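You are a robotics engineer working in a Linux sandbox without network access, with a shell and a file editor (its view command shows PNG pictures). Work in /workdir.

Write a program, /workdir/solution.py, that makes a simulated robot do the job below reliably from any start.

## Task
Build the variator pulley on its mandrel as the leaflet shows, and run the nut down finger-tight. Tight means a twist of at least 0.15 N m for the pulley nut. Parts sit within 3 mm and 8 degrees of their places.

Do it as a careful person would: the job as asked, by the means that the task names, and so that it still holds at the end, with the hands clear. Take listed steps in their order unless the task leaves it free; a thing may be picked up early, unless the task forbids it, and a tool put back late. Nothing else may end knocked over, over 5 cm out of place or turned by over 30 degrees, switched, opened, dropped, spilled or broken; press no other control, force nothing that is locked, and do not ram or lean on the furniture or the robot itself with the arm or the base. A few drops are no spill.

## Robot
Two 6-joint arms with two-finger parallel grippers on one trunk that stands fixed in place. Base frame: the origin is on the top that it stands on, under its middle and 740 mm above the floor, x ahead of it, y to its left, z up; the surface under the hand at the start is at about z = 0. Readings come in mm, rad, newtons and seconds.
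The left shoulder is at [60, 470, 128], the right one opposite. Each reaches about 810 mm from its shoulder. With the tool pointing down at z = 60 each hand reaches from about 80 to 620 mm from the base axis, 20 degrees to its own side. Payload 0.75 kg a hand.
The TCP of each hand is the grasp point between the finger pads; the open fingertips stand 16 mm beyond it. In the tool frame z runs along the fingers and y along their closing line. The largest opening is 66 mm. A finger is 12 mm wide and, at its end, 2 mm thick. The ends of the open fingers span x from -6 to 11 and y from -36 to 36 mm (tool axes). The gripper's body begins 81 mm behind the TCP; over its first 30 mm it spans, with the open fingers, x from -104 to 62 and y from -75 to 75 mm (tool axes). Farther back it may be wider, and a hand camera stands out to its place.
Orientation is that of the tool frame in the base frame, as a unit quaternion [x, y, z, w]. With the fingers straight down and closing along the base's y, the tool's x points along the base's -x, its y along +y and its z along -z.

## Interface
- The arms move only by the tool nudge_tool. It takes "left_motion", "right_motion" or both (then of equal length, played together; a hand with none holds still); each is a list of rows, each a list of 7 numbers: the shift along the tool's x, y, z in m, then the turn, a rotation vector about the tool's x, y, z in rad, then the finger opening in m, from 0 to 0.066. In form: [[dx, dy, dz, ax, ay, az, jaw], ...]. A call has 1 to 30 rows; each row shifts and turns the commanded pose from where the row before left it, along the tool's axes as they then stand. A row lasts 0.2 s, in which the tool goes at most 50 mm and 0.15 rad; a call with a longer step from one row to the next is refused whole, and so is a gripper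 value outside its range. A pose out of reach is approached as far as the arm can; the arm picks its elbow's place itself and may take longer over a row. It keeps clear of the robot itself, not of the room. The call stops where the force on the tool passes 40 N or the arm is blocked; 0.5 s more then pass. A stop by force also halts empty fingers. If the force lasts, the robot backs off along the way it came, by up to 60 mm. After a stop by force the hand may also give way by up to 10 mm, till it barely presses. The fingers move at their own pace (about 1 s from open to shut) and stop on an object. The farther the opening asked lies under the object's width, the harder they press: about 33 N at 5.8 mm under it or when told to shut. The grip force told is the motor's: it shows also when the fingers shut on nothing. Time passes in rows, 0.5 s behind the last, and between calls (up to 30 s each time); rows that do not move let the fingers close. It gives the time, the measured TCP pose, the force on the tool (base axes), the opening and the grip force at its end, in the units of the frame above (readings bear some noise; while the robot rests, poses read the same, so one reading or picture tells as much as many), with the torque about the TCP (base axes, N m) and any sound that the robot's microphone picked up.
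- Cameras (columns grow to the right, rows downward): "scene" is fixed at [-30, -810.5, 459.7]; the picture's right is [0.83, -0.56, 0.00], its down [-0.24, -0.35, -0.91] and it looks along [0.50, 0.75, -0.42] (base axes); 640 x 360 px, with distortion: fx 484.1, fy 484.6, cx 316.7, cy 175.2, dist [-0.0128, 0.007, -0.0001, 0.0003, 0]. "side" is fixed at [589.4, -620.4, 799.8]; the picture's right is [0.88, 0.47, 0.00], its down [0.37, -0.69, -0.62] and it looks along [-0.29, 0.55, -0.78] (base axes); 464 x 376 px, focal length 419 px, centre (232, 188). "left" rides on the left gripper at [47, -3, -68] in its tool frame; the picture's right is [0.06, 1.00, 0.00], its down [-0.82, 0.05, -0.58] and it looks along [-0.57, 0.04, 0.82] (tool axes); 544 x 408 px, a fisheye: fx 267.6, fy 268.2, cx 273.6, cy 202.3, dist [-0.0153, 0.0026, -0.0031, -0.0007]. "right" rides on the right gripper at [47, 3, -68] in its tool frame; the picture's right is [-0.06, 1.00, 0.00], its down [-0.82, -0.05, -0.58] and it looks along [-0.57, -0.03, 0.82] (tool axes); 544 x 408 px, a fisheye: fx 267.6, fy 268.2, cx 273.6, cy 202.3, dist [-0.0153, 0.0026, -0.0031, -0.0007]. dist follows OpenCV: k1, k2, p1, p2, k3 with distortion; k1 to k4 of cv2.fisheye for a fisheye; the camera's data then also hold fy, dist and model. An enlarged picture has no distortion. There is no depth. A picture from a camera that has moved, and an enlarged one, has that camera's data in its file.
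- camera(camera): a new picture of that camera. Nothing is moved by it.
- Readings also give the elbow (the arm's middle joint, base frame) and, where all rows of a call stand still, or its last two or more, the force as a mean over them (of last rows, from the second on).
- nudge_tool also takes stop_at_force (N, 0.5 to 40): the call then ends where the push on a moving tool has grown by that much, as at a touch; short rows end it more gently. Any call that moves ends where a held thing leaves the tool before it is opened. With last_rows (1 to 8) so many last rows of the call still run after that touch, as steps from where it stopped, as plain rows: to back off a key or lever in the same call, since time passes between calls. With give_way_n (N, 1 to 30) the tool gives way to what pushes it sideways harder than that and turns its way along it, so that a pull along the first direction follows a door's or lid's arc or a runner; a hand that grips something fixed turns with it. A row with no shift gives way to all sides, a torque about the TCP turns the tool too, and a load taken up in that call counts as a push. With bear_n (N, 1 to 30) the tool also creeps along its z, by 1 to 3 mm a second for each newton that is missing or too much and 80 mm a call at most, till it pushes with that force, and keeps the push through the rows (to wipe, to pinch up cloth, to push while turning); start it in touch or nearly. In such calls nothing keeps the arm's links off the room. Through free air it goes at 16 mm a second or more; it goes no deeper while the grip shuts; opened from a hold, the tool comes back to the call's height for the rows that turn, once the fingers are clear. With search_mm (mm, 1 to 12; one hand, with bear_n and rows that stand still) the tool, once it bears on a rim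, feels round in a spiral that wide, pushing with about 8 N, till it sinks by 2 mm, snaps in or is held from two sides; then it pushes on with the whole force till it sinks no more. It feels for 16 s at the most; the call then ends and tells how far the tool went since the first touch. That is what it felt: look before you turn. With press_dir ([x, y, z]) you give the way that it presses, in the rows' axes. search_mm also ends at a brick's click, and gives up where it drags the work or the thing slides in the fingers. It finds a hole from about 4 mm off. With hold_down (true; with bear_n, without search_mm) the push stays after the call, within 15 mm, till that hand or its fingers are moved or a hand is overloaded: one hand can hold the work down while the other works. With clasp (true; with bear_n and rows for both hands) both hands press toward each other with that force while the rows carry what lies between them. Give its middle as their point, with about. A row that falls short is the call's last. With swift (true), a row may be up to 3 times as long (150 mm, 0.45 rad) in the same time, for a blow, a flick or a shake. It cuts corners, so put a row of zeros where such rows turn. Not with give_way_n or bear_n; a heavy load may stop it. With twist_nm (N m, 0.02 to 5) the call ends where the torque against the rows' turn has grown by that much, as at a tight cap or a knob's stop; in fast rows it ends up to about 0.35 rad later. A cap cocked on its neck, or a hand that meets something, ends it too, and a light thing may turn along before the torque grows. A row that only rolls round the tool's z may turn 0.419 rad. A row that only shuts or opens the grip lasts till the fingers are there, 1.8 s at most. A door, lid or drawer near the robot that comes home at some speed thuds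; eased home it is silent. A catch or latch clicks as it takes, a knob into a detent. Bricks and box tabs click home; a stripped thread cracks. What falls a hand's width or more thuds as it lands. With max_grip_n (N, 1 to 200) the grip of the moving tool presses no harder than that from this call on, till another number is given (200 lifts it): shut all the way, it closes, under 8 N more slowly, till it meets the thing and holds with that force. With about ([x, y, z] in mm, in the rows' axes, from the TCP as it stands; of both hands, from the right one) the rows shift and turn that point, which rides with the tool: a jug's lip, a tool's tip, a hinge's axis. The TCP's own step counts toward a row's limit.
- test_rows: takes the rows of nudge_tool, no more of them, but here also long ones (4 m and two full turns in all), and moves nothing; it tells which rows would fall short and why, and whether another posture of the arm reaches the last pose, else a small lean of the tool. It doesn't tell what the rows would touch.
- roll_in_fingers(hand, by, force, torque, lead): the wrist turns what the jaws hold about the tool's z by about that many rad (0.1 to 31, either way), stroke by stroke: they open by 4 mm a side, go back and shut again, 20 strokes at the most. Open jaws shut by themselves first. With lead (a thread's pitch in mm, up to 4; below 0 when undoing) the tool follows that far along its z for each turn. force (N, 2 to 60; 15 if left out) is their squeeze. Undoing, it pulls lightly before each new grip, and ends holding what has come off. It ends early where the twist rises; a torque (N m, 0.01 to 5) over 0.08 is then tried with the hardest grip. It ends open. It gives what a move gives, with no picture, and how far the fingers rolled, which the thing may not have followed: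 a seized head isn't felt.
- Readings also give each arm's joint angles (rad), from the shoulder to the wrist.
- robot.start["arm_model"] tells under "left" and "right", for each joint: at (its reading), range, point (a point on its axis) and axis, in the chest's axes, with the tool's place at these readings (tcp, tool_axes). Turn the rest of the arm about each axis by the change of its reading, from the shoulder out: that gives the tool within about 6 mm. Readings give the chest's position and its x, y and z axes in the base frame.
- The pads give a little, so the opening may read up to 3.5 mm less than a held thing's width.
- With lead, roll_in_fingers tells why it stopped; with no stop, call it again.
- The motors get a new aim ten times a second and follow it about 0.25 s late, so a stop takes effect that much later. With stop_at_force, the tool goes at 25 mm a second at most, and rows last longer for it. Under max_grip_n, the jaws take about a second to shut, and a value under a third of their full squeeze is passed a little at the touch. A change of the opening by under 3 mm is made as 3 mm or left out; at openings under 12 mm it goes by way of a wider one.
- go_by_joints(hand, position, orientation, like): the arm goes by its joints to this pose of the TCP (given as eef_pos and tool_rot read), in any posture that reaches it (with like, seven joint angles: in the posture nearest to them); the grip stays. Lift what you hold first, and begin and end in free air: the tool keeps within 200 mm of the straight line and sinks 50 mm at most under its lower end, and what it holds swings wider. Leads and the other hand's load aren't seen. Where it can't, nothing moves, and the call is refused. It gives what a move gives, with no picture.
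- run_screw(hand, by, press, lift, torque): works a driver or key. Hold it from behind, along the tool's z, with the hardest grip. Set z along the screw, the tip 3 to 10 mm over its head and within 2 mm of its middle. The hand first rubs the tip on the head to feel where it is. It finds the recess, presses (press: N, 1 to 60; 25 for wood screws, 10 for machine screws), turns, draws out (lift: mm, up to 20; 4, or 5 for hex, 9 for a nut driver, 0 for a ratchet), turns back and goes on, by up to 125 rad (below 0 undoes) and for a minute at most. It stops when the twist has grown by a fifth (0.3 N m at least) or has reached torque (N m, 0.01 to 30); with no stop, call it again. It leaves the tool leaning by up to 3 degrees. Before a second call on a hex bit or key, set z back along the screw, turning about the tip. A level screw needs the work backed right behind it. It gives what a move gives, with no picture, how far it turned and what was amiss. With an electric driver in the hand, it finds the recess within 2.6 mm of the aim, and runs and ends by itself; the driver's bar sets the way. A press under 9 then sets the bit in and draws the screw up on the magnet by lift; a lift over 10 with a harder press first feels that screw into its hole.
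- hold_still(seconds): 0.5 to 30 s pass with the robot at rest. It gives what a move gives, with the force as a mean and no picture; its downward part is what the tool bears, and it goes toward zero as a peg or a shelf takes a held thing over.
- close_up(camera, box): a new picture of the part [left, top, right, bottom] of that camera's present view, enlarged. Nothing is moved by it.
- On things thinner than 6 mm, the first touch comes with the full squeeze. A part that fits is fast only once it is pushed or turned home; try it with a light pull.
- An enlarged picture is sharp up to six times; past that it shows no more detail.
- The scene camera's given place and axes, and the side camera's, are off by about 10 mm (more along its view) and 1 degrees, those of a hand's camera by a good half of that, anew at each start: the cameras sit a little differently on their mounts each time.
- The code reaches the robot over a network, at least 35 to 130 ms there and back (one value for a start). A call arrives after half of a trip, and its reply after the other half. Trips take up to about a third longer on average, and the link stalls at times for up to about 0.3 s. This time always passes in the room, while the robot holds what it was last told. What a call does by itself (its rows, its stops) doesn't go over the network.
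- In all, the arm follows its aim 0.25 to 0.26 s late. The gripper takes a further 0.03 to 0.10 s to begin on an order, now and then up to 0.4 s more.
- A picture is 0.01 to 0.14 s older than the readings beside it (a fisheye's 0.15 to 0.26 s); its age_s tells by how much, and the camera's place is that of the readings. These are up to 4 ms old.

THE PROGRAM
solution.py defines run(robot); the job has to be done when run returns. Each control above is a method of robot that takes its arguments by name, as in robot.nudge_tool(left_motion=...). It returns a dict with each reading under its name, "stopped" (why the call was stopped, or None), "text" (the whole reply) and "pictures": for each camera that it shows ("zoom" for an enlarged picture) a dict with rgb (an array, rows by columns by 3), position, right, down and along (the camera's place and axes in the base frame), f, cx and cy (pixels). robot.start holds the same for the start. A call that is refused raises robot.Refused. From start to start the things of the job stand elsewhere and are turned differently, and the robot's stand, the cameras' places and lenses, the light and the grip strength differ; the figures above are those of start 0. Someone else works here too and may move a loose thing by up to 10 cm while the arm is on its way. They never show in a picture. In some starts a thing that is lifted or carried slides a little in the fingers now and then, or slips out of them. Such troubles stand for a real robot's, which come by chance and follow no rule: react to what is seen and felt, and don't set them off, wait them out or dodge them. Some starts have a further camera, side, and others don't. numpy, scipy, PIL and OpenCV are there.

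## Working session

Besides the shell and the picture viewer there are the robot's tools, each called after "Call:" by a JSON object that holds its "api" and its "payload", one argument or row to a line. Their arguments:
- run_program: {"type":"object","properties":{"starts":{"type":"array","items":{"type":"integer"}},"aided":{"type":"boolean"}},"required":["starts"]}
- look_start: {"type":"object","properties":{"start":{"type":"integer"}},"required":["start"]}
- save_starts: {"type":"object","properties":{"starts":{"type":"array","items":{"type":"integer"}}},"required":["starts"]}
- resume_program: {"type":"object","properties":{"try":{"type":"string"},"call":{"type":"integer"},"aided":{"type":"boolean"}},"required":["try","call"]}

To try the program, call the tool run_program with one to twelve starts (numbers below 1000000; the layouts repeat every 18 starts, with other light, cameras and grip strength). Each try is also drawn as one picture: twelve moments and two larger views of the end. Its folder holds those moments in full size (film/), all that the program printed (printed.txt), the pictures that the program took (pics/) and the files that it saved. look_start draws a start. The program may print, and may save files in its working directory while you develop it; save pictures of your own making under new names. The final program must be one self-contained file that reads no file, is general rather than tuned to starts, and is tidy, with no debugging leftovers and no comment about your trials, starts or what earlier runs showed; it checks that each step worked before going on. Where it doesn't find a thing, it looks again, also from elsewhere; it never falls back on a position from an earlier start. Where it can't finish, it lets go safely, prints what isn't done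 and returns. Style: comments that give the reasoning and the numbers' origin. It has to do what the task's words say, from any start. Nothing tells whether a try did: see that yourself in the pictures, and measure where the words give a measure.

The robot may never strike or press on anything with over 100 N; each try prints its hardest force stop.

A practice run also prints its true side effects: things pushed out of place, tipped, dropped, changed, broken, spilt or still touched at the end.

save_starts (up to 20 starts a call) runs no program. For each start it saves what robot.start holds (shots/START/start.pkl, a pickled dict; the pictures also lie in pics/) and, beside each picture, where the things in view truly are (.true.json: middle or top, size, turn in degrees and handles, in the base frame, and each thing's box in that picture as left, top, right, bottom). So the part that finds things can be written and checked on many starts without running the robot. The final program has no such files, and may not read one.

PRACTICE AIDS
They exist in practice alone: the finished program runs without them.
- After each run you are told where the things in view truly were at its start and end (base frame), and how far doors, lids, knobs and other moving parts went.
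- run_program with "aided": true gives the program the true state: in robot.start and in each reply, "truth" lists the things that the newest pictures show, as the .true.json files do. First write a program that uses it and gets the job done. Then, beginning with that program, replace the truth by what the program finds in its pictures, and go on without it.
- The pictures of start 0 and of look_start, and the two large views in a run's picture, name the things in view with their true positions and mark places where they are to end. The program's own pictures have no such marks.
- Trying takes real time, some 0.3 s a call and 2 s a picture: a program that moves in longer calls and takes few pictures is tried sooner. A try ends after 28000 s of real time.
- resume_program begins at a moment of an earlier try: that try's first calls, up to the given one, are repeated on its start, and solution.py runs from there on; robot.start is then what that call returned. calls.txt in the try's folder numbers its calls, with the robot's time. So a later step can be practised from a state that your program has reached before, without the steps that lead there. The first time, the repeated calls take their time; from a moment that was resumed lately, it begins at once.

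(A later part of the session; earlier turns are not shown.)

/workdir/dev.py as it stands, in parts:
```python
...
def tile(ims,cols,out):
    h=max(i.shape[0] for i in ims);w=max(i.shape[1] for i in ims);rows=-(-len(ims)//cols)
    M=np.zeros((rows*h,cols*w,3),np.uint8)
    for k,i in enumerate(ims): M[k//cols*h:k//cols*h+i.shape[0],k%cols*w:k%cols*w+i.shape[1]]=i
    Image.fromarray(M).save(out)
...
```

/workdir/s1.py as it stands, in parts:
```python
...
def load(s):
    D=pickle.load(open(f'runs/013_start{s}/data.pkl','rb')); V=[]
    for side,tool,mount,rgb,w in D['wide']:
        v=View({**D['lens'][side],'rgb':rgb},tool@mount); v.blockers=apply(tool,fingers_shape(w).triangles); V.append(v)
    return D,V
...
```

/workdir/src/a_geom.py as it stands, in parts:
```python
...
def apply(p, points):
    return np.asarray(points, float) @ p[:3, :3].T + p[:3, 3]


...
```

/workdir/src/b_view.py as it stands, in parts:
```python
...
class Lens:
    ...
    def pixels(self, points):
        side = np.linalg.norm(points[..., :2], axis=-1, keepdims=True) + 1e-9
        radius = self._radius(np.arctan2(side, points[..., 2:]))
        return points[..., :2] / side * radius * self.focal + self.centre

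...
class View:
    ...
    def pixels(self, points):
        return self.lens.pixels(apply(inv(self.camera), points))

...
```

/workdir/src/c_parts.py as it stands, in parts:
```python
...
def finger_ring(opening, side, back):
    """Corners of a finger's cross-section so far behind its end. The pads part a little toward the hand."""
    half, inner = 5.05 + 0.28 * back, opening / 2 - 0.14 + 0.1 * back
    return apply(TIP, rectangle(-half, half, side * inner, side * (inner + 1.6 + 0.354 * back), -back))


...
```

```bash
cd /workdir && cat src/e_arm.py src/f_room.py
```

```text
# --------------------------------------------------------------------------
# Driving an arm whose joints stick. A joint comes to rest at the edge of a
# friction band behind its aim, so the aim is put that far ahead of it.
# --------------------------------------------------------------------------

BAND_MIDDLE = np.array([0, -19, -1, 0, -3, 0]) / 1000     # rad, from slow ramps of each joint
BAND_HALF = np.array([2.8, 14, 6, 1.5, 3, 2.5]) / 1000
STANDS_STILL = np.array([0.4, 0.4, 1, 1.5, 0.8, 2]) / 1000  # smaller steps are not worth asking for
ROW_SHIFT, ROW_TURN = 45.0, 0.14                           # just inside the limits of one row
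FULL_OPENING = 66.0


class Arm:
    def __init__(self, robot, side):
        self.robot, self.side, self.chain = robot, side, Chain(robot.start, side)
        self.trim = np.zeros(6)         # what the friction model has been missing lately
        self.edge = np.array([1.0, -1, 1, 1, 1, 1])
        self.take(robot.start)
        self.opening = FULL_OPENING
        self.resynchronise()

    def read(self, name):
        return self.reply[f'{self.side}_{name}']

    def take(self, reply):
        self.reply = reply
        self.stated = pose(self.read('eef_pos'), Rotation.from_quat(self.read('tool_rot')).as_matrix())
        # The angles read to about 0.4 mrad and the position to 0.1 mm; together they are finer.
        angles = np.array(self.read('joint angles'))[MOVING] * self.chain.signs
        tool, jacobian = self.chain.jacobian(angles)
        lever = jacobian[:3] / 0.1
        self.angles = angles + np.linalg.solve(lever.T @ lever + np.eye(6) / 0.0004 ** 2,
                                               lever.T @ (self.stated[:3, 3] - tool[:3, 3]) / 0.1)

    @property
    def q(self):
        return self.angles + self.chain.offsets

    @property
    def tool(self):
        return self.chain.forward(self.q)

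    def resynchronise(self):
        """Rows are steps from a commanded pose that is never told, so command a known one."""
        self.command, self.aim = self.stated, self.angles
        self.take(self.robot.go_by_joints(hand=self.side, position=self.read('eef_pos'),
                                          orientation=self.read('tool_rot')))

    def send(self, aims, **options):
        """Command these joint angles one after another. Tells whether the arm was left to do so."""
        rows = []
        for aim in aims:
            step = difference(self.chain.forward(aim), self.command)
            count = max(1, math.ceil(norm(step[:3]) / ROW_SHIFT), math.ceil(norm(step[3:]) / ROW_TURN))
            for between in np.linspace(self.aim, aim, count + 1)[1:]:
                command = self.chain.forward(between)
                row = inv(self.command) @ command
                rows.append(np.r_[row[:3, 3] / 1000, rotvec(row), self.opening / 1000].tolist())
                self.command = command
            self.aim = aim
        for first in range(0, len(rows), 30):
            self.take(self.robot.nudge_tool(**{f'{self.side}_motion': rows[first:first + 30]}, **options))
            if self.reply['stopped']:
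                self.command, self.aim = self.stated, self.angles
                return False
            if any('out of reach' in key for key in self.reply):
                self.resynchronise()
                return False
        return True

    def follow(self, path, rest=0, learn=True):
        """Take the true joint angles along a path, then stand still for so many rows."""
        aims, aim, anchor = [], self.aim, self.q
        asked = np.zeros(6, bool)
        for q in path:
            moves = np.abs(q - anchor) > STANDS_STILL
            self.edge = np.where(moves, np.sign(q - anchor), self.edge)
            anchor, asked = np.where(moves, q, anchor), asked | moves
            aim = np.where(moves, q - self.chain.offsets + BAND_MIDDLE + self.edge * BAND_HALF + self.trim, aim)
            aims.append(aim)
        done = self.send(aims + [aim] * rest)
        if done and learn:
            self.trim = np.clip(self.trim + 0.6 * asked * (anchor - self.q), -0.03, 0.03)
        return done


# --------------------------------------------------------------------------
# What stands where, and where a hand fits between it.
# --------------------------------------------------------------------------

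CORNER, EXTENT = np.array([-250, -700]), (1100, 1400)    # the mapped piece of table, one cell a mm
TIGHT, ROOMY, PASSING = 1, 4, 14    # mm round the fingers: least, liked, and on the move
BODY_MARGIN = 10                    # more for the gripper's body, whose shape is known less well


class Setback(Exception):
    """A step didn't work, but another look or another way may."""


class Part:
    def __init__(self, kind, placement):
        self.kind, self.pose, self.built = kind, placement, False

    @property
    def middle(self):
        return apply(self.pose, self.kind.middle)

    @property
    def triangles(self):
        return apply(self.pose, self.kind.shape.triangles)


def triangles_of(parts):
    return np.concatenate([NOTHING] + [part.triangles for part in parts])


def box_points(low, high, step):
    """Points over the surface of a box."""
    axes = [np.linspace(a, b, math.ceil((b - a) / step) + 1) for a, b in zip(low, high)]
    points = np.array(list(itertools.product(*axes)))
    return points[np.any((points == low) | (points == high), axis=1)]


# The gripper's rail, its motor housing, the camera and the wrist, in the tool's frame.
BODY = np.vstack([box_points((-35, -75, -130), (35, 75, -81), 25), box_points((-108, -30, -150), (-55, 30, -88), 25),
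                  box_points((35, -18, -110), (62, 18, -62), 25), box_points((-50, -50, -250), (50, 50, -130), 34)])


@functools.cache
def finger_points(opening):
    points = []
    for side, back in itertools.product((-1, 1), (0, 3, 6, 10, 15, 21, 28, 38, 50, 65, 80)):
        ring = finger_ring(opening, side, back)
        points.append(Shape().outline(ring, 2.5 + back / 5).points)
        points.append(ring)
    return np.vstack(points)


def stand_triangles(chains):
    """The robot's own feet: a pole that leans back, and a plate with a turret under each arm."""
    shape = Shape().lathe([(46, 0), (46, 42), (0, 42)]).lathe([(28, 42), (28, 600), (0, 600)])
    shape.box((-250, -24, 0), (0, 24, 600))
    for chain in chains:
        foot = Shape().lathe([(105, 0), (105, 20), (0, 20)]).lathe([(72, 20), (72, 170), (0, 170)])
        shape.add(foot.box((-230, -60, 0), (0, 60, 70)), pose(chain.shoulder * (1, 1, 0)))
    return shape.triangles


class Heights:
    """How high things reach over each spot. What is clear at one height is clear above it too."""

    def __init__(self, ground, triangles):
        painted = np.zeros(EXTENT, np.float32)
        tops = triangles[..., 2].max(axis=1)
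        corners = np.int32(np.round((triangles[..., :2] - CORNER)[..., ::-1] * 16))
        for i in np.argsort(tops):
            cv2.fillConvexPoly(painted, corners[i], float(tops[i]), shift=4)
        self.maps = {0: np.maximum(painted, ground)}

    def under(self, points, margin=0):
        if margin not in self.maps:
            self.maps[margin] = cv2.dilate(self.maps[0], np.ones((2 * margin + 1,) * 2))
        cells = np.clip(np.int32(points[..., :2] - CORNER + 0.5), 0, np.subtract(EXTENT, 1))
        return self.maps[margin][cells[..., 0], cells[..., 1]]

    def overlap(self, tools, points, margin):
        """For each of a stack of poses, how much it has to rise for points that ride on it to keep their distance."""
        placed = np.float32(points) @ np.float32(tools[:, :3, :3]).swapaxes(1, 2) + np.float32(tools[:, None, :3, 3])
        return np.max(self.under(placed, margin) + margin - 1 - placed[..., 2], axis=1)

    def hand_overlap(self, tools, opening, margin):
        return np.maximum(self.overlap(tools, finger_points(round(opening)), margin),
                          self.overlap(tools, BODY, margin + BODY_MARGIN))


class Room:
    def __init__(self, chains):
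        self.stand = stand_triangles(chains)
        self.ground = np.zeros(EXTENT, np.float32)     # the trays, the mandrel's base and the walls
        self.mandrel = self.leaflet = None
        self.parts = []

    def things(self, without=None):
        return [thing for thing in [self.mandrel, self.leaflet] + self.parts if thing and thing is not without]

    def heights(self, without=None):
        return Heights(self.ground, np.concatenate([self.stand, triangles_of(self.things(without))]))

    def built(self, kind=None):
        return [part for part in self.parts if part.built and kind in (None, part.kind)]

    def loose(self, kind):
        return [part for part in self.parts if not part.built and part.kind is kind]
```

```bash
cd /workdir && cat src/g_hand.py src/h_calibrate.py
```

```text
# --------------------------------------------------------------------------
# A hand: an arm with its fingers and its camera.
# --------------------------------------------------------------------------

DOWN = np.diag([-1.0, 1, -1])      # fingers straight down, the camera on the robot's side
SIGHT = unit((-0.22, 0, 1))        # in the tool: the middle of what the camera sees past the fingers
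LOOK_TURNS = np.array([spin(Z, way) @ spin(Y, lean * DEG) @ spin(Z, roll - way) @ DOWN
                       for lean, ways in ((0, 1), (15, 8), (30, 12), (45, 12))
                       for way in np.arange(ways) * 2 * math.pi / ways for roll in np.arange(12) * 30 * DEG])


class Hand(Arm):
    def __init__(self, robot, side):
        start = robot.start
        tool = pose(start[f'{side}_eef_pos'], Rotation.from_quat(start[f'{side}_tool_rot']).as_matrix())
        self.mount = inv(tool) @ stated_pose(start['pictures'][side])
        self.lens = Lens(start['pictures'][side])
        self.load = self.hold = None       # the part in the fingers, and its pose in the tool
        self.room = self.other = None
        self.parked = False
        super().__init__(robot, side)

    @property
    def camera(self):
        return self.tool @ self.mount

    def look(self, point=None, radius=None):
        """A picture of all that the camera sees, or an enlarged one of a ball round a point."""
        if point is None:
            picture = self.robot.camera(camera=self.side)['pictures'][self.side]
        else:
            ball = apply(inv(self.camera), point) + radius * np.vstack([np.eye(3), -np.eye(3)])
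            pixels = self.lens.pixels(ball)
            low, high = pixels.min(axis=0), pixels.max(axis=0)
            # Boxes under a sixth of the picture show no more, and wide ones come out too stretched.
            half = np.clip(np.max(high - low) / 2, 46, 150)
            middle = np.clip((low + high) / 2, half, self.lens.size - half)
            box = np.int32(np.round(np.r_[middle - half, middle + half])).tolist()
            picture = self.robot.close_up(camera=self.side, box=box)['pictures']['zoom']
        view = View(picture, self.camera)
        view.blockers = apply(self.tool, fingers_shape(self.read('grip_width')).triangles)
        return view

    def set_fingers(self, opening):
        self.opening = opening
        self.send([self.aim] * 3)
        return self.read('grip_width')

    def find_fingers(self):
        """Learn how the camera sits on its mount from how the fingers look in it."""
        sights = []
        for opening in (20, 44):
            shape = fingers_shape(self.set_fingers(opening))
            view = self.look(apply(self.tool, (0, 0, 5)), 40)
            view.camera, view.blockers = self.mount, NOTHING
            sights.append(Sight(view, shape))
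        self.opening = FULL_OPENING
        depth = unit(TIP[:3, 3] - view.eye)
        slid = sorted((view.slide(shape, pose(depth * d), 14) for d in range(-12, 13, 2)), key=lambda s: -s[0])
        fit = max((fit_edges(sights, start, [8, 8, 8, 1, 1, 1], expected=np.eye(4), reaches=(12, 8, 5, 3, 2))
                   for _, start in slid[:4]), key=lambda fit: fit.match)
        if fit.match > 0.5:
            self.mount = inv(fit.pose) @ self.mount
        return fit.match

    def upward(self, q, height):
        """The path straight up from some angles till the TCP is that high."""
        tool = self.chain.forward(q)
        rise = max(height - tool[2, 3], 0)
        return [self.chain.reaching(raised(tool, h)) for h in np.linspace(0, rise, math.ceil(rise / 20) + 1)[1:]]

    def across(self, start, end):
        """The path by joints between two sets of angles, in steps that fit a row."""
        shift = norm(self.chain.forward(end)[:3, 3] - self.chain.forward(start)[:3, 3])
        return list(np.linspace(start, end, math.ceil(max(shift / 30, np.abs(end - start).max() / 0.11, 1)) + 1))

    def passes(self, path, heights):
        tools = np.array([self.chain.forward(q) for q in path])
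        if self.load and heights.overlap(tools, apply(self.hold, self.load.kind.corners), PASSING).max() > 0:
            return False
        return heights.hand_overlap(tools, max(self.opening, self.read('grip_width')), PASSING).max() <= 0

    def travel(self, tool):
        """Go to a pose: up, across as low as is clear, and down."""
        if not self.other.parked:
            self.other.park()
        self.parked = False
        self.route(tool)

    def park(self):
        """Stand in front of the arm's own shoulder, out of the other hand's way."""
        self.route(pose(self.chain.shoulder * (1, 1, 0) + (240, 0, 270), DOWN))
        self.parked = True

    def route(self, tool):
        goal, heights = self.chain.reaching(tool), self.room.heights(self.load)
        for height in range(0, 340, 15):
            up, down = self.upward(self.q, height), self.upward(goal, height)[::-1] + [goal]
            start = up[-1] if up else self.q
            if self.chain.allows(np.array(up + down)).all():
                middle = self.across(start, down[0])
                if self.passes(middle, heights):
                    break
        else:
            raise Setback('there is no clear way')
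        for leg, last in ((up, False), (middle[1:], len(down) == 1), (down[1:], True)):
            if leg and not self.follow(leg, rest=2 * last, learn=last):
                raise Setback(f"the {self.side} hand was stopped: {self.reply['stopped']}")
            if leg and norm(self.tool[:3, 3] - self.chain.forward(leg[-1])[:3, 3]) > 15:
                self.resynchronise()
                raise Setback(f'the {self.side} hand fell short')

    def viewpoints(self, point, distance, without=None):
        """Poses from which the camera sees a point from so far, and how awkward each is."""
        sights = LOOK_TURNS @ SIGHT
        tools = pose(point - distance * sights - LOOK_TURNS @ self.mount[:3, 3], LOOK_TURNS)
        heights = self.room.heights(without)
        line = self.mount[:3, 3] + np.arange(0, distance - 45, 6)[:, None] * SIGHT
        free = np.maximum(heights.hand_overlap(tools, FULL_OPENING, 2 * PASSING), heights.overlap(tools, line, ROOMY)) <= 0
        return tools, np.where(free, self.chain.strain(tools), np.inf), sights


# --------------------------------------------------------------------------
# The joints read a few degrees off. Pictures of the mandrel from several
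# postures tell by how much, and at the same time where the mandrel stands.
# --------------------------------------------------------------------------

OFFSET_SPREAD = np.array([1.0, 0.6, 0.6, 2.5, 2.5, 2.5]) * DEG
MOUNT_SPREAD = np.array([0.7, 0.7, 0.7, 0.3 * DEG, 0.3 * DEG, 0.3 * DEG])     # left after find_fingers
SIGHTING_SPREAD = np.array([0.6, 0.6, 0.6, 0.2 * DEG, 0.2 * DEG, 0.2 * DEG])


class Calibration:
    def __init__(self, hands, mandrel):
        self.hands, self.mandrel = hands, mandrel
        self.mounts = [hand.mount for hand in hands]
        self.sightings = []      # (hand's number, its joint readings, the mandrel's middle in its camera)

    def solve(self):
        def misfits(x):
            joints, mounts = x[3:].reshape(2, -1, 6)
            middle = upright((x[0], x[1], self.mandrel.kind.middle[2]), x[2])
            seen = [difference(self.hands[i].chain.forward(angles + joints[i])
                               @ displaced(self.mounts[i], mounts[i]) @ there, middle) / SIGHTING_SPREAD
                    for i, angles, there in self.sightings]
            return np.r_[np.ravel(seen), np.ravel(joints / OFFSET_SPREAD), np.ravel(mounts / MOUNT_SPREAD)]

        start = np.r_[self.mandrel.pose[:2, 3], heading(self.mandrel.pose[:, 0]), np.zeros(24)]
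        x = least_squares(misfits, start, loss='soft_l1', x_scale='jac').x
        self.mandrel.pose = upright((x[0], x[1], 0), x[2])
        for hand, mount, joints, step in zip(self.hands, self.mounts, *x[3:].reshape(2, -1, 6)):
            hand.chain.offsets, hand.mount = joints, displaced(mount, step)
        return misfits(x)

    def sight(self, hand, first):
        mandrel = self.mandrel
        view = hand.look(mandrel.middle - Z * 20, 125 if first else 95)
        depth = unit(mandrel.middle - view.eye)
        guesses = [pose(depth * d) @ mandrel.pose @ turned(Z * yaw * DEG)
                   for d in ((-24, -16, -8, 0, 8, 16, 24) if first else (-8, 0, 8)) for yaw in (-6, -3, 0, 3, 6)]
        fit = best_fits(view, MANDREL, guesses, [30, 30, 30, 4, 4, 4], 50 if first else 25)[0]
        fit = fit_edges([Sight(view, MANDREL.shape)], fit.pose, [30, 30, 30, 4, 4, 4])
        say('sight', hand.side, round(fit.match, 2), difference(fit.pose, mandrel.pose) / [1, 1, 1, DEG, DEG, DEG])  # DBG
        if fit.match < 0.6:
            return False
        self.sightings.append((self.hands.index(hand), hand.angles,
                               inv(view.camera) @ fit.pose @ pose(mandrel.kind.middle)))
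        self.solve()
        return True

    def run(self, hand, wanted=5):
        """Look from postures that are easy and unlike each other."""
        tried, good = [], 0
        while good < wanted and len(tried) < 3 * wanted:
            tools, strain, _ = hand.viewpoints(self.mandrel.middle - Z * 20, 225 if good else 270, self.mandrel)
            for earlier in tried:
                alike = np.sum(tools[:, :3, :3] * earlier, axis=(1, 2))
                strain = strain + 3 * np.exp(2 * (alike - 3))
            tried.append(tools[strain.argmin(), :3, :3])
            with contextlib.suppress(Setback):
                hand.travel(tools[strain.argmin()])
                good += self.sight(hand, first=not good)
        return good >= 3
```

```bash
cd /workdir && cat src/i_chart.py; cat s4.py s1.py dev.py x1.py mk.sh; cat e.py | head -80
```

```text
# --------------------------------------------------------------------------
# Wide pictures laid flat on the table, to see roughly where things are.
# --------------------------------------------------------------------------

CELL, CHART_Z = 2, 10.0    # mm; the plane is at half a small part's height
CELLS = np.stack(np.meshgrid(*(c + np.arange(0, e, CELL) for c, e in zip(CORNER, EXTENT)), CHART_Z, indexing='ij'),
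                 axis=-1)[:, :, 0]
UNSEEN, TABLE, WOOD, BLUE, RED, BRASS, GREY, WHITE = range(8)
Blob = collections.namedtuple('Blob', 'place size colour doubt')


def disc(radius):
    return cv2.getStructuringElement(cv2.MORPH_ELLIPSE, (2 * round(radius / CELL) + 1,) * 2)


def paint(polygons):
    """The cells under polygons given in the base frame."""
    mask = np.zeros(CELLS.shape[:2], np.uint8)
    for corners in np.int32(np.round((polygons[..., :2] - CORNER)[..., ::-1] * 16 / CELL)):
        cv2.fillConvexPoly(mask, corners, 1, shift=4)
    return mask


class Chart:
    def __init__(self, hand):
        self.hand, self.angles, self.view = hand, hand.angles, hand.look()
        self.lay_flat()

    def lay_flat(self):
        """Sort each cell by its colour. Colours count against the table's, which takes out the light's cast."""
        hand, view = self.hand, self.view
        tool = hand.chain.forward(self.angles + hand.chain.offsets)
        view.camera = tool @ hand.mount
        view.blockers = apply(tool, fingers_shape(FULL_OPENING).triangles)
        pixels = view.pixels(CELLS)
        (left, row), (right, _) = view.pixels(apply(tool, [(-6, -29, 16), (-6, 29, 16)]))
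        self.steepness = -unit(CELLS - view.eye)[..., 2]
        seen = view.lens.shows(pixels) & (self.steepness > 0.5)
        seen &= (pixels[..., 1] < row) | ((pixels[..., 0] > left) & (pixels[..., 0] < right))
        tone = lookup(np.log(cv2.GaussianBlur(np.float32(view.rgb), (0, 0), 0.8) + 6), pixels)
        pale = (tone[..., 0] + tone[..., 2]) / 2 - tone[..., 1]       # how little green there is in it
        tone -= np.median(tone[seen & (pale <= np.percentile(pale[seen], 35))], axis=0)
        pale, warm = (tone[..., 0] + tone[..., 2]) / 2 - tone[..., 1], tone[..., 0] - tone[..., 2]
        # Stains on the table are pale by up to 0.07, bare metal and paper by 0.15 to 0.2.
        self.colours = np.select([~seen, (pale > 0.3) & (warm > 0.5), (warm > 0.35) & (pale < 0.05), warm > 0.33,
                                  (warm < -0.35) & (tone[..., 0] < 0.3), pale < 0.1, tone[..., 1] > 0.2],
                                 [UNSEEN, RED, BRASS, WOOD, BLUE, TABLE, WHITE], GREY)

    def covered(self, triangles):
        """The cells that these triangles stand in front of."""
        eye = self.view.eye
        drop = np.maximum(eye[2] - triangles[..., 2:], 40)
        return paint(eye + (triangles - eye) * (eye[2] - CHART_Z) / drop)

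    def blobs(self, known):
        """Patches that are neither the table, a tray nor one of the known things."""
        free = cv2.dilate(self.covered(known), disc(6)) == 0
        near_edge = cv2.dilate(np.uint8((self.colours == UNSEEN) | ~free), disc(2)) > 0
        for colour, mask in ((RED, self.colours == RED), (BRASS, self.colours == BRASS), (GREY, self.colours >= GREY)):
            mask = cv2.morphologyEx(cv2.morphologyEx(np.uint8(mask & free), cv2.MORPH_CLOSE, disc(2)), cv2.MORPH_OPEN, disc(2))
            count, labels, stats, middles = cv2.connectedComponentsWithStats(mask)
            for i in range(1, count):
                area, size = stats[i, 4] * CELL ** 2, stats[i, 2:4].max() * CELL
                # From a guide seen end on to the sliding face seen aslant; stains and cracks are long and thin.
                if area > max(110, 0.25 * size ** 2) and size < 170:
                    cell = tuple(np.int32(np.round(middles[i][::-1])))
                    doubt = (1 - self.steepness[cell]) + near_edge[labels == i].any() + 2 * (area < 170)
                    yield Blob(CELLS[cell], size, colour, doubt)


def mosaic(charts):
    """Each cell's colour from the chart that sees it most steeply."""
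    best = np.argmax([np.where(chart.colours == UNSEEN, 0, chart.steepness) for chart in charts], axis=0)
    return np.take_along_axis(np.array([chart.colours for chart in charts]), best[None], 0)[0]


def find_pattern(mask, pattern, yaws):
    """How well, and at what pose, a pattern of wanted (1) and unwanted (-1) cells fits best."""
    mask = np.float32(mask[::2, ::2])
    offsets = np.stack(np.meshgrid(*[np.arange(-66, 67) * 2 * CELL] * 2, 0, indexing='ij'), axis=-1)[:, :, 0]
    best = 0.0, None
    for yaw in yaws:
        x, y, _ = np.moveaxis(offsets @ spin(Z, yaw), -1, 0)
        weights = np.float32(pattern(x, y))
        score = cv2.filter2D(mask, -1, weights / np.sum(weights > 0), borderType=cv2.BORDER_CONSTANT)
        if score.max() > best[0]:
            best = score.max(), upright(CELLS[::2, ::2].reshape(-1, 3)[score.argmax()] * (1, 1, 0), yaw)
    return best


def base_pattern(x, y):
    """The mandrel's blue base, with the fixed face over its middle."""
    outside, radius = np.maximum(abs(x) - 64, abs(y) - 74), np.hypot(x, y)
    return 1.0 * ((outside < 0) & (radius > 56)) - (radius < 40) - ((outside > 2) & (outside < 16))


def foot_pattern(x, y):
    """The leaflet's lower margin, with bare table before it and beside it."""
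    return (1.0 * ((x > 0) & (x < 24) & (abs(y) < 208)) - ((x < 0) & (x > -20) & (abs(y) < 208))
            - ((x > 0) & (x < 40) & (abs(y) > 220) & (abs(y) < 255)))


def ground_heights(charts, mandrel):
    """Heights of what parts may stand on, and of the walls round the table."""
    colours = mosaic(charts)
    trays = cv2.morphologyEx(np.uint8(np.isin(colours, (WOOD, RED, BRASS))), cv2.MORPH_CLOSE, disc(8))
    trays = cv2.morphologyEx(trays, cv2.MORPH_OPEN, disc(12))
    # A tray is 8 mm thick, and its cradles and pockets, 4 mm higher, lie away from its edges.
    ground = trays * np.minimum(7 + 0.25 * CELL * cv2.distanceTransform(trays, cv2.DIST_L2, 5), 12)
    ground = np.maximum(ground, 9.6 * paint(apply(mandrel.pose, rectangle(-65, 65, -75, 75, 0))[None]))
    table = cv2.morphologyEx(np.uint8(colours == TABLE), cv2.MORPH_OPEN, disc(16))
    inside = cv2.fillConvexPoly(np.zeros_like(table), cv2.convexHull(cv2.findNonZero(table)), 1)
    ground[(inside == 0) & (CELLS[..., 0] > 100)] = 600      # behind the robot the table ends in the open
    return np.float32(np.kron(ground, np.ones((CELL, CELL))))
from s3 import *
st=pickle.load(open('shots/0/start.pkl','rb'))
class H: pass
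def charts(s,noise=False):
    D,V=load(s); C=[]
    for v,(side,tool,mount,rgb,w) in zip(V,D['wide']):
        h=H(); h.chain=Chain(st,side); h.mount=mount; h.angles=h.chain.inverse(tool); h.look=lambda v=v:v; h.side=side
        if noise: h.chain.offsets=np.array([1,.5,-.5,3,-3,3])*DEG*(1 if side=='left' else -1)
        C.append(Chart(h))
    return D,C
if __name__=='__main__':
  ims=[]
  PAL=np.uint8([(0,0,0),(60,110,60),(170,120,60),(40,80,200),(255,0,0),(255,220,0),(130,130,130),(255,255,255)])
  for s in S:
    D,C=charts(s,True); t0=time.time()
    for cs in (C[:4],C[4:]):
        m=mosaic(cs); a=find_pattern(m==BLUE,base_pattern,np.arange(-90,90,4)*DEG); b=find_pattern(m==WHITE,foot_pattern,np.arange(-40,41,2)*DEG)
        print(s,'base %.2f'%a[0],a[1][:2,3]-D['mandrel'][:2,3],heading(a[1][:,0])/DEG,'leaf %.2f'%b[0],b[1][:2,3],heading(b[1][:,0])/DEG)
    D,C=charts(s); m=mosaic(C); l=[t for t in D['truth'] if t['name']=='leaflet'][0]
    b=find_pattern(m==WHITE,foot_pattern,np.arange(-40,41,2)*DEG)
    f=fit_edges([Sight(c.view,LEAFLET.shape) for c in C],b[1],[15,15,1,.3,.3,3],reaches=(16,10,6,4))
    print('  leaflet',b[0],b[1][:2,3],f.pose[:3,3],heading(f.pose[:,0])/DEG,f.match,l['centre'],l['yaw'],time.time()-t0)
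    room=Room([C[0].hand.chain,C[4].hand.chain]); room.mandrel=Part(MANDREL,D['mandrel']); room.leaflet=Part(LEAFLET,f.pose); g=ground_heights(C,room.mandrel)
    im=PAL[m]; im[g[::2,::2]>100]//=2; t0=time.time()
    B=[b for c in C for b in c.blobs(np.concatenate([room.stand,triangles_of(room.things())]))]; print(len(B),time.time()-t0)
    for b in B:
        d=min(norm(b.place[:2]-t['centre'][:2]) for t in D['truth'])
        cv2.circle(im,tuple(np.int32((b.place[:2]-CORNER)/2)[::-1].tolist()),int(b.size/4)+2,(0,255,255) if d<15 else (255,0,255))
        if d>15: print('   false',b.place[:2],b.size,b.colour,round(b.doubt,1))
    for t in D['truth']:
        k=[round(float(b.doubt),1) for b in B if norm(b.place[:2]-t['centre'][:2])<15]
        if t['name']!='leaflet' and (len(k)<2 or min(k)>.5): print('   weak',t['name'],t['centre'],k)
    ims.append(im[::-1,::-1][20:480].copy())
  tile(ims,3,'v/a.png')
from dev import *
def load(s):
    D=pickle.load(open(f'runs/013_start{s}/data.pkl','rb')); V=[]
    for side,tool,mount,rgb,w in D['wide']:
        v=View({**D['lens'][side],'rgb':rgb},tool@mount); v.blockers=apply(tool,fingers_shape(w).triangles); V.append(v)
    return D,V
S=[19,25,27,30,31,35]
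if __name__=='__main__':
    ims=[]
    for s in (25,30):
        D,V=load(s); ims+=[v.rgb for v in V]
    tile(ims,4,'v/a.png')
import glob,json,pickle,os
for _f in sorted(glob.glob('/workdir/src/[a-y]_*.py')): exec(compile(open(_f).read(),_f,'exec'))
from PIL import Image
np.set_printoptions(precision=2,suppress=True,linewidth=200)
def pic(f):
    d=json.load(open(f[:-4]+'.json')); d['rgb']=np.array(Image.open(f).convert('RGB')); return d
def draw(view,items,scale=1,color=(0,255,255),im=None):
    if im is None: im=cv2.resize(view.rgb,None,fx=scale,fy=scale,interpolation=cv2.INTER_CUBIC)
    for shape,T in items:
        hid=np.concatenate([np.zeros((0,3,3))]+[apply(t,s.triangles) for s,t in items if s is not shape])
        p,t=view.edge_samples(shape,T,hid)
        for u in (view.pixels(p)+.5)*scale-.5:
            cv2.circle(im,(int(round(u[0])),int(round(u[1]))),0 if scale<2 else 1,color,-1)
    return im
def tile(ims,cols,out):
    h=max(i.shape[0] for i in ims);w=max(i.shape[1] for i in ims);rows=-(-len(ims)//cols)
    M=np.zeros((rows*h,cols*w,3),np.uint8)
    for k,i in enumerate(ims): M[k//cols*h:k//cols*h+i.shape[0],k%cols*w:k%cols*w+i.shape[1]]=i
    Image.fromarray(M).save(out)
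def shapefit(make,par,free,views,poses,reaches,group=None,verbose=True):
    """fit shape parameters + one object pose per group of views"""
    par=dict(par); poses=[p.copy() for p in poses]; group=group or list(range(len(views)))
    for reach in reaches:
        sh=make(**par); shs=[]
        for k in free:
            shs.append(make(**{**par,k:par[k]+1e-4}))
        n=len(free)+6*len(poses); H=np.eye(n)*1e-3; g=np.zeros(n); rows=[]
        for v,gi in zip(views,group):
            T=poses[gi]; eye=apply(inv(T),v.eye)
            P,Tn=sh.samples(eye); seen=v.sees(apply(T,P),apply(T,sh.triangles))
            P,Tn=P[seen],Tn[seen]; W=apply(T,P)
            px,nr=v.edge_normals(W,Tn@T[:3,:3].T)
            off,st=v.find_edges(px,nr,reach)
            J=np.zeros((len(P),n))
            for j,s2 in enumerate(shs):
                P2=s2.samples(eye)[0]
                if len(P2)!=len(seen): P2=2*sh.samples(eye)[0]-make(**{**par,free[j]:par[free[j]]-1e-4}).samples(eye)[0]
                J[:,j]=np.sum((v.pixels(apply(T,P2[seen]))-px)*nr,1)/1e-4
            for j in range(6):
                d=np.zeros(6);d[j]=1e-4
                J[:,len(free)+6*gi+j]=np.sum((v.pixels(apply(displaced(T,d),P))-px)*nr,1)/1e-4
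            rows.append((J,off,st))
        J,off,st=[np.vstack(a) for a in zip(*rows)]
        x=np.zeros(n); damp=np.r_[np.full(len(free),.05),np.tile([.01,.01,.01,100,100,100],len(poses))]
        for sp in [reach/2,reach/2,reach/3,reach/3,reach/4,reach/4]:
            sp=max(sp,.7)
            w=edge_weights(off-(J@x)[:,None],st,sp); ws=w.sum(1)
            x=np.linalg.solve(J.T@(J*ws[:,None])/sp**2+np.diag(damp),J.T@(w*off).sum(1)/sp**2)
        for j,k in enumerate(free): par[k]+=x[j]
        poses=[displaced(T,x[len(free)+6*i:][:6]) for i,T in enumerate(poses)]
    C=np.linalg.inv(J.T@(J*ws[:,None])/sp**2+np.diag(damp))
    if verbose: print('match',ws.mean().round(2),'rms',np.sqrt((w*(off-(J@x)[:,None])**2).sum()/w.sum()).round(2),{k:(round(float(par[k]),2),round(float(C[j,j]**.5),2)) for j,k in enumerate(free)})
    return par,poses
def pnp(view,pts,px,T):
    from scipy.optimize import least_squares
    r=least_squares(lambda x:np.r_[(view.pixels(apply(displaced(T,x),pts))-px).ravel(),x[3:]*10],np.zeros(6)); return displaced(T,r.x)
COL=[(220,0,0),(0,140,0),(0,0,230),(200,140,0),(160,0,160),(0,160,160),(0,0,0)]
def plot(series,title='',size=(400,300),lines=False,xl=None,yl=None):
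    W,H=size; im=np.full((H,W,3),255,np.uint8); A=np.vstack([np.c_[x,y] for x,y in series])
    lo,hi=A.min(0),A.max(0)
    if xl: lo[0],hi[0]=xl
    if yl: lo[1],hi[1]=yl
    sp=np.maximum(hi-lo,1e-9); lo=lo-.05*sp; sp=sp*1.1
    f=lambda x,y:(int((x-lo[0])/sp[0]*W),int(H-(y-lo[1])/sp[1]*H))
    for k in (0,1):
        st=10**np.floor(np.log10(sp[k]/4)); st*= 1 if sp[k]/st<12 else 2 if sp[k]/st<24 else 5
        for v in np.arange(np.ceil(lo[k]/st),(lo[k]+sp[k])/st)*st:
            c=(150,)*3 if abs(v)<1e-9 else (225,)*3
            if k==0: u=f(v,0)[0]; cv2.line(im,(u,0),(u,H),c); cv2.putText(im,'%g'%v,(u+2,H-3),0,.35,(0,0,0))
            else: u=f(0,v)[1]; cv2.line(im,(0,u),(W,u),c); cv2.putText(im,'%g'%v,(2,u-2),0,.35,(0,0,0))
    for i,(x,y) in enumerate(series):
        P=[f(a,b) for a,b in zip(x,y)]
        for p in P: cv2.circle(im,p,2,COL[i%7],-1)
        if lines: cv2.polylines(im,[np.int32(P)],False,COL[i%7])
    cv2.putText(im,title,(40,14),0,.5,(0,0,0)); return im
def say(*a): print(*a)
import pickle,time,sys
np.set_printoptions(precision=2,suppress=True,linewidth=200)
OUT=open('out.txt','w')
def say(*a): print(*a,file=OUT,flush=True)
#!/bin/bash
cd /workdir; cat src/[a-y]_*.py "$@" > solution.py
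def run(robot):
    hands=[Hand(robot,'left'),Hand(robot,'right')]; room=Room([h.chain for h in hands])
    for h,o in zip(hands,hands[::-1]): h.room,h.other=room,o
    for h in hands: h.park()
    def short(r): return {k:v for k,v in r.items() if k not in('pictures','text') and not k.startswith(('left_','right_','chest'))}
    for h in hands:
        sg=-np.sign(h.chain.shoulder[1])
        def T(r,a,z): return pose(h.chain.shoulder*(1,1,0)+polar(r,sg*a,z),spin(Z,sg*a)@DOWN)
        for r,z in((300,200),):
            h.follow(h.across(h.q,h.chain.inverse(T(r,1.2,z))),rest=2)
            for a in(1.3,1.4,1.6,1.9):
                row=inv(h.command)@T(r,a,z)
                say('test',a,robot.test_rows(**{h.side+'_motion':[np.r_[row[:3,3]/1000,rotvec(row),.066].tolist()]})['text'][-600:])
            for a in(1.3,1.4,1.6):
                h.follow(h.across(h.q,h.chain.inverse(T(r,a,z))),rest=2,learn=False); say(h.side,r,a,h.q,short(h.reply), h.reply['text'][:200].split('t: ')[0])
            for a in(1.6,1.9):
                G=T(r,a,z)
                try:
                    rep=robot.go_by_joints(hand=h.side,position=G[:3,3].tolist(),orientation=Rotation.from_matrix(G[:3,:3]).as_quat().tolist()); h.take(rep); say('gbj',a,h.read('joint angles'),h.read('eef_pos'),short(rep))
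                except robot.Refused as e: say('refused',a,e)
        G=T(300,1.0,250)
        rep=robot.go_by_joints(hand=h.side,position=G[:3,3].tolist(),orientation=Rotation.from_matrix(G[:3,:3]).as_quat().tolist()); h.take(rep); say('back',h.read('joint angles')); h.resynchronise()
        h.park()
```

View /workdir/start0/pics/000_side.png

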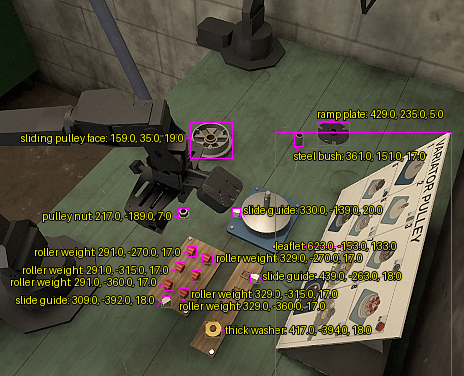

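```bash
cd /workdir && ls shots shots/0 shots/0/pics runs/013_start19 && cat s3.py && python3 - <<'E'
import json,glob,pickle
D=pickle.load(open('runs/013_start19/data.pkl','rb'))
print(D.keys()); print(D['truth'][:20])
E
```

```text
runs/013_start19:
calls.txt
data.pkl
film
film.png
out.txt
pics
printed.txt
solution.py

shots:
0
1
10
11
12
13
14
15
16
17
2
3
4
5
6
7
8
9

shots/0:
pics
start.pkl

shots/0/pics:
000_left.json
000_left.png
000_left.true.json
000_right.json
000_right.png
000_right.true.json
000_scene.json
000_scene.png
000_scene.true.json
000_side.json
000_side.png
000_side.true.json
from s1 import *
import time,sys
NAME={'steel bush':BUSH,'sliding pulley face':FACE,'ramp plate':PLATE,'roller weight':ROLLER,'slide guide':GUIDE,'thick washer':WASHER,'pulley nut':NUT}
def yaws(kind,up):
    axial=abs(up[2])>.99
    period=(2*math.pi/kind.order if kind.order else 0.1) if axial else (math.pi if len(kind.swaps)>1 else 2*math.pi)
    return np.arange(0,period-1e-6,10*DEG)
def zoomviews(D):
    for t,vs in D['zoom']:
        for k,(p,tool,mount) in enumerate(vs):
            v=View(p,tool@mount); v.blockers=apply(tool,fingers_shape(66).triangles); yield t,k,v
if __name__=='__main__':
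  ims=[]
  for s in map(int,sys.argv[1:]):
    D,V=load(s); mand=Part(MANDREL,D['mandrel'])
    for t,k,v in zoomviews(D):
        K=NAME[t['name']]; c=np.array(t['centre']); t0=time.time(); res=[]
        for kind in ([FACE,PLATE] if K in(FACE,PLATE) else [ROLLER] if K is ROLLER else [GUIDE,NUT,BUSH,WASHER]):
            g=c[2]-t['size'][2]/2 if K in(WASHER,) else 8 if K is ROLLER else 0
            for ri,up in enumerate(kind.rests):
                G=[kind.resting(up,np.array([c[0],c[1],g]),y) for y in yaws(kind,up)]
                sp=[10,10,4,2,2,10] if kind is not WASHER else [10,10,4,8,8,10]
                for f in best_fits(v,kind,G,sp,20,mand.triangles,keep=3 if len(G)>20 else 2): res.append((f,kind,ri))
        res.sort(key=lambda r:-r[0].support); f,kind,ri=res[0]
        def same(r): return r[1] is kind and (kind is not GUIDE or norm(rotvec(r[0].pose[:3,:3]@f.pose[:3,:3].T))<.4) and r[2]==ri
        o=[r for r in res if not same(r)][0]
        print(s,t['name'][-6:],k,'OK' if kind is K else 'WRONG',ri,'m%.2f s%3.0f'%(f.match,f.support),apply(f.pose,kind.middle)-c,'yaw %4.0f'%(wrap(heading(f.pose[:,0])-t['yaw']*DEG)/DEG),'tilt %.0f/%s'%(angle_between(f.pose[:3,2],Z)/DEG,t['tilt']),'| next',o[1].name[-6:],o[2],'m%.2f s%3.0f'%(o[0].match,o[0].support),'%.1fs'%(time.time()-t0))
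        ims.append(cv2.resize(draw(v,[(kind.shape,f.pose)],2),(300,300),interpolation=cv2.INTER_AREA))
  tile(ims,7,f'v/id{sys.argv[1]}.png')
dict_keys(['wide', 'zoom', 'truth', 'mandrel', 'lens'])
[{'name': 'steel bush', 'centre': [213.0, 307.0, 17.0], 'size': [20.0, 20.0, 33.0], 'yaw': -43.0, 'tilt': 0, 'foot_top_z': [0.0, 33.0]}, {'name': 'sliding pulley face', 'centre': [213.0, -48.0, 19.0], 'size': [108.0, 108.0, 38.0], 'yaw': 168.0, 'tilt': 0, 'foot_top_z': [0.0, 38.0]}, {'name': 'ramp plate', 'centre': [255.0, 119.0, 5.0], 'size': [87.0, 87.0, 10.0], 'yaw': -107.0, 'tilt': 0, 'foot_top_z': [0.0, 11.0]}, {'name': 'roller weight', 'centre': [291.0, -220.0, 17.0], 'size': [18.0, 18.0, 14.0], 'yaw': -90.0, 'tilt': 90, 'foot_top_z': [8.0, 26.0]}, {'name': 'roller weight', 'centre': [291.0, -265.0, 17.0], 'size': [18.0, 18.0, 14.0], 'yaw': -90.0, 'tilt': 90, 'foot_top_z': [8.0, 26.0]}, {'name': 'roller weight', 'centre': [291.0, -310.0, 17.0], 'size': [18.0, 18.0, 14.0], 'yaw': -90.0, 'tilt': 90, 'foot_top_z': [8.0, 26.0]}, {'name': 'roller weight', 'centre': [329.0, -220.0, 17.0], 'size': [18.0, 18.0, 14.0], 'yaw': -90.0, 'tilt': 90, 'foot_top_z': [8.0, 26.0]}, {'name': 'roller weight', 'centre': [329.0, -265.0, 17.0], 'size': [18.0, 18.0, 14.0], 'yaw': -90.0, 'tilt': 90, 'foot_top_z': [8.0, 26.0]}, {'name': 'roller weight', 'centre': [329.0, -310.0, 17.0], 'size': [18.0, 18.0, 14.0], 'yaw': -90.0, 'tilt': 90, 'foot_top_z': [8.0, 26.0]}, {'name': 'slide guide', 'centre': [348.0, 52.0, 10.0], 'size': [11.0, 16.0, 20.0], 'yaw': -111.0, 'tilt': 180, 'foot_top_z': [0.0, 20.0]}, {'name': 'slide guide', 'centre': [283.0, -411.0, 10.0], 'size': [11.0, 16.0, 20.0], 'yaw': 108.0, 'tilt': 0, 'foot_top_z': [0.0, 20.0]}, {'name': 'slide guide', 'centre': [131.0, -215.0, 10.0], 'size':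 [11.0, 16.0, 20.0], 'yaw': 73.0, 'tilt': 0, 'foot_top_z': [0.0, 20.0]}, {'name': 'thick washer', 'centre': [417.0, -344.0, 18.0], 'size': [30.0, 29.0, 3.0], 'yaw': -90.0, 'tilt': 0, 'foot_top_z': [16.0, 19.0]}, {'name': 'pulley nut', 'centre': [504.0, 149.0, 7.0], 'size': [25.0, 24.0, 14.0], 'yaw': 31.0, 'tilt': 0, 'foot_top_z': [0.0, 14.0]}, {'name': 'leaflet', 'centre': [576.0, -120.0, 133.0], 'size': [420.0, 193.0, 265.0], 'yaw': -94.0, 'tilt': 0, 'foot_top_z': [0.0, 265.0]}]
```

```bash
cd /workdir && python3 - <<'E'
import json,glob,pickle
for s in range(18):
    T={}
    for f in glob.glob(f'shots/{s}/pics/*.true.json'):
        d=json.load(open(f))
        if isinstance(d,dict): d=d.get('things',d)
        for t in d:
            T[(t['name'],tuple(t['centre']))]=t
    o=[]
    for (n,c),t in sorted(T.items()):
        if 'roller' in n: continue
        o.append(f"{n.split()[-1][:4]}({c[0]:.0f},{c[1]:.0f},{c[2]:.0f};t{t['tilt']})")
    R=[c for (n,c) in T if 'roller' in n]
    print(s,' '.join(o),'R',len(R),min(c[0] for c in R),max(c[0] for c in R),min(c[1] for c in R),max(c[1] for c in R))
print(json.load(open('shots/0/pics/000_side.true.json'))[:2] if isinstance(json.load(open('shots/0/pics/000_side.true.json')),list) else 0)
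E
cat runs/014*/calls.txt | tail -3; ls runs; cat runs/013_start19/solution.py | sed -n '/^def run/,$p'
```

```text
0 leaf(623,-153,133;t0) nut(217,-189,7;t0) plat(429,235,5;t0) guid(309,-392,18;t0) guid(330,-139,20;t0) guid(439,-263,18;t0) face(159,35,19;t0) bush(361,151,17;t0) wash(417,-394,18;t0) R 6 291.0 329.0 -360.0 -270.0
1 leaf(576,-120,133;t0) nut(504,149,7;t0) plat(255,119,5;t0) guid(131,-215,10;t0) guid(283,-411,10;t0) guid(348,52,10;t180) face(213,-48,19;t0) bush(213,307,17;t0) wash(417,-344,18;t0) R 6 291.0 329.0 -310.0 -220.0
2 leaf(608,72,133;t0) nut(243,360,7;t0) plat(367,467,5;t0) guid(209,-155,10;t0) guid(282,52,10;t0) guid(473,-39,10;t0) face(195,172,19;t0) bush(361,169,17;t0) wash(417,-244,18;t0) R 6 291.0 329.0 -210.0 -120.0
3 leaf(601,6,133;t0) nut(460,120,7;t0) plat(496,344,5;t0) guid(122,-200,10;t0) guid(469,-87,10;t0) guid(494,-238,10;t0) face(212,101,19;t0) bush(248,340,17;t0) wash(417,-294,18;t0) R 6 291.0 329.0 -260.0 -170.0
4 leaf(489,-97,133;t0) nut(344,-107,7;t0) plat(248,351,5;t0) guid(144,-128,10;t0) guid(321,-257,10;t0) guid(333,-330,10;t0) face(226,158,19;t0) bush(341,-57,17;t0) wash(267,-344,18;t0) R 6 141.0 179.0 -310.0 -220.0
5 leaf(584,40,133;t0) nut(201,45,7;t0) plat(435,355,5;t0) guid(367,178,10;t0) guid(406,205,10;t0) guid(513,-269,10;t0) face(201,183,19;t0) bush(164,-11,17;t0) wash(367,-244,18;t0) R 6 241.0 279.0 -210.0 -120.0
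6 leaf(508,91,133;t0) nut(144,44,7;t0) plat(399,389,5;t0) guid(225,-195,18;t0) guid(323,155,20;t0) guid(500,-202,10;t0) face(149,139,19;t0) bush(325,234,17;t0) wash(317,-194,18;t0) R 6 191.0 229.0 -160.0 -70.0
7 leaf(471,30,133;t0) nut(327,-40,7;t0) plat(377,472,5;t0) guid(-45,-60,10;t0) guid(106,79,10;t0) guid(346,-212,10;t0) face(208,309,19;t0) bush(332,207,17;t0) wash(267,-194,18;t0) R 6 141.0 179.0 -160.0 -70.0
8 leaf(493,-75,133;t0) nut(174,-99,7;t0) plat(386,239,5;t0) guid(206,-35,10;t0) guid(296,-199,10;t0) guid(356,63,10;t0) face(231,80,19;t0) bush(179,185,17;t0) wash(317,-394,18;t0) R 6 191.0 229.0 -360.0 -270.0
9 leaf(627,2,133;t0) nut(481,-59,7;t0) plat(432,345,5;t0) guid(283,51,10;t0) guid(421,139,6;t90) guid(466,-152,10;t0) face(253,140,19;t0) bush(291,364,17;t0) wash(410,-186,13;t13) R 6 291.0 329.0 -210.0 -120.0
10 leaf(484,90,133;t0) nut(330,-36,7;t0) plat(224,496,5;t0) guid(109,5,10;t0) guid(295,-290,10;t0) guid(336,130,10;t0) face(211,287,19;t0) bush(141,44,17;t0) wash(271,-171,10;t0) R 6 141.0 179.0 -160.0 -70.0
11 leaf(636,-101,133;t0) nut(442,54,7;t0) plat(437,218,5;t0) guid(272,-55,10;t0) guid(294,109,10;t0) guid(367,78,10;t0) face(146,242,19;t0) bush(215,68,17;t0) wash(420,-279,12;t11) R 6 291.0 329.0 -310.0 -220.0
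12 leaf(504,-53,133;t0) nut(310,228,7;t0) plat(344,382,5;t0) guid(130,70,10;t0) guid(367,57,6;t90) guid(378,-58,10;t0) face(169,254,19;t0) bush(45,324,17;t0) wash(316,-244,18;t0) R 6 191.0 229.0 -210.0 -120.0
13 leaf(527,-19,133;t0) nut(80,-41,7;t0) plat(322,274,5;t0) guid(372,-239,10;t0) guid(383,-166,10;t0) guid(492,-277,10;t0) face(124,134,19;t0) bush(223,274,17;t0) wash(311,-277,12;t10) R 6 191.0 229.0 -310.0 -220.0
14 leaf(578,-73,133;t0) nut(275,-143,7;t0) plat(350,216,5;t0) guid(311,-398,10;t0) guid(313,-139,6;t90) guid(348,40,10;t0) face(174,168,19;t0) bush(294,68,17;t0) wash(411,-324,10;t0) R 6 286.0 329.0 -310.0 -220.0
15 leaf(567,92,133;t0) nut(194,59,7;t0) plat(474,370,5;t0) guid(180,151,10;t0) guid(396,-288,10;t0) guid(476,-158,10;t0) face(325,406,19;t0) bush(126,262,17;t0) wash(364,-143,14;t0) R 6 241.0 279.0 -160.0 -70.0
16 leaf(564,115,133;t0) nut(398,208,7;t0) plat(262,322,5;t0) guid(78,-144,10;t0) guid(446,-258,10;t0) guid(482,-145,10;t0) face(187,54,19;t0) bush(402,442,17;t0) wash(367,-244,18;t0) R 6 241.0 281.0 -210.0 -120.0
17 leaf(532,-84,133;t0) nut(303,240,7;t0) plat(141,213,5;t0) guid(39,-115,10;t0) guid(137,-65,10;t0) guid(373,-357,10;t0) face(341,120,19;t0) bush(186,-75,17;t0) wash(321,-296,14;t0) R 6 191.0 229.0 -310.0 -220.0
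0
24 30.1 s go_by_joints
25 30.9 s go_by_joints
26 34.1 s nudge_tool
002_start0
003_start0
004_start0
005_start0
006_start0
006_start10
006_start5
007_start4
008_start21
008_start3
009_start3
010_start22
010_start4
011_start22
011_start4
011_start40
012_start22
012_start4
012_start40
013_start19
013_start25
013_start27
013_start30
013_start31
013_start35
014_start25
def run(robot):
    t0=time.time()
    hands=[Hand(robot,'left'),Hand(robot,'right')]; room=Room([h.chain for h in hands])
    for h,o in zip(hands,hands[::-1]): h.room,h.other=room,o
    T=robot.start['truth']; c=np.mean([t['centre'] for t in T if t['name']=='roller weight'],0)
    for h in hands: h.park()
    for h in hands: say(h.side,h.find_fingers(),h.mount[:3,3])
    shots=[]
    for h in hands:
        y=np.sign(h.chain.shoulder[1])*220
        for x,lean in ((340,-18),(320,0),(190,0),(110,10)):
            h.travel(pose((x,y,290),spin(Y,lean*DEG)@DOWN)); v=h.look()
            shots.append((h,h.angles,v.rgb,h.read('grip_width')))
    room.mandrel=Part(MANDREL,upright((c[0]+88,c[1]+200,0)))
    l=[t for t in T if t['name']=='leaflet'][0]
    room.leaflet=Part(LEAFLET,upright(np.array(l['centre'])*(1,1,0),(l['yaw']+90)*DEG)@pose(-X*96))
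    cal=Calibration(hands,room.mandrel)
    for h in hands[::-1]: say(cal.run(h))
    r=cal.solve(); say(r[:-24].reshape(-1,6).std(0),r[-24:].reshape(4,6)); say(room.mandrel.pose[:3,3],[h.offsets/DEG for h in hands])
    W=[(h.side,h.chain.forward(a+h.offsets),h.mount,rgb,w) for h,a,rgb,w in shots]
    Zs=[]
    for t in T:
        if t['name']=='leaflet' or (t['name']=='roller weight' and sum(z[0]['name']=='roller weight' for z in Zs)>=2): continue
        Zs.append((t,[]))
    for h in hands[::-1]:
      for t,vs in Zs:
        p=np.array(t['centre'])
        if (p[1]>0)!=(h.side=='left'): continue
        done=[]
        for k in range(3 if t['name'] in('slide guide','thick washer') else 1):
            tools,st,si=h.viewpoints(p,170 if t['size'][0]<50 else 200)
            st=st+((np.arccos(-si[:,2])-30*DEG)/(10*DEG))**2+sum(4*np.exp(6*(si@d-1)) for d in done)+np.abs(h.chain.inverse(tools)-h.q).max(1)*.2
            i=np.nanargmin(st); done.append(si[i])
            try: h.travel(tools[i])
            except Setback as e: say(t['name'],e,h.reply['text'][:300]); continue
            pc=robot.close_up
            box=[]
            def spy(**k):
                r=pc(**k); box.append(r['pictures']['zoom']); return r
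            robot.close_up=spy; v=h.look(p,max(t['size'])/2+18); robot.close_up=pc
            vs.append((box[0],h.tool,h.mount))
    pickle.dump(dict(wide=W,zoom=Zs,truth=T,mandrel=room.mandrel.pose,lens={h.side:robot.start['pictures'][h.side] for h in hands}),open('data.pkl','wb'))
    say(time.time()-t0,h.reply['t'])
```

```bash
cd /workdir && cat > t.py <<'E'
from s1 import *
D,V=load(25); ims=[]
for v,(side,tool,mount,rgb,w) in list(zip(V,D['wide']))[1:8:2]:
    im=v.rgb.copy()
    for s in (-1,1):
        P=np.vstack([finger_ring(66,s,b) for b in range(0,71,10)])
        cv2.polylines(im,[cv2.convexHull(np.int32(v.pixels(apply(tool,P))))],True,(255,0,255))
    ims.append(im)
tile(ims,2,'v/a.png')
E
OMP_NUM_THREADS=1 python3 t.py
```

```text
(no output)
```

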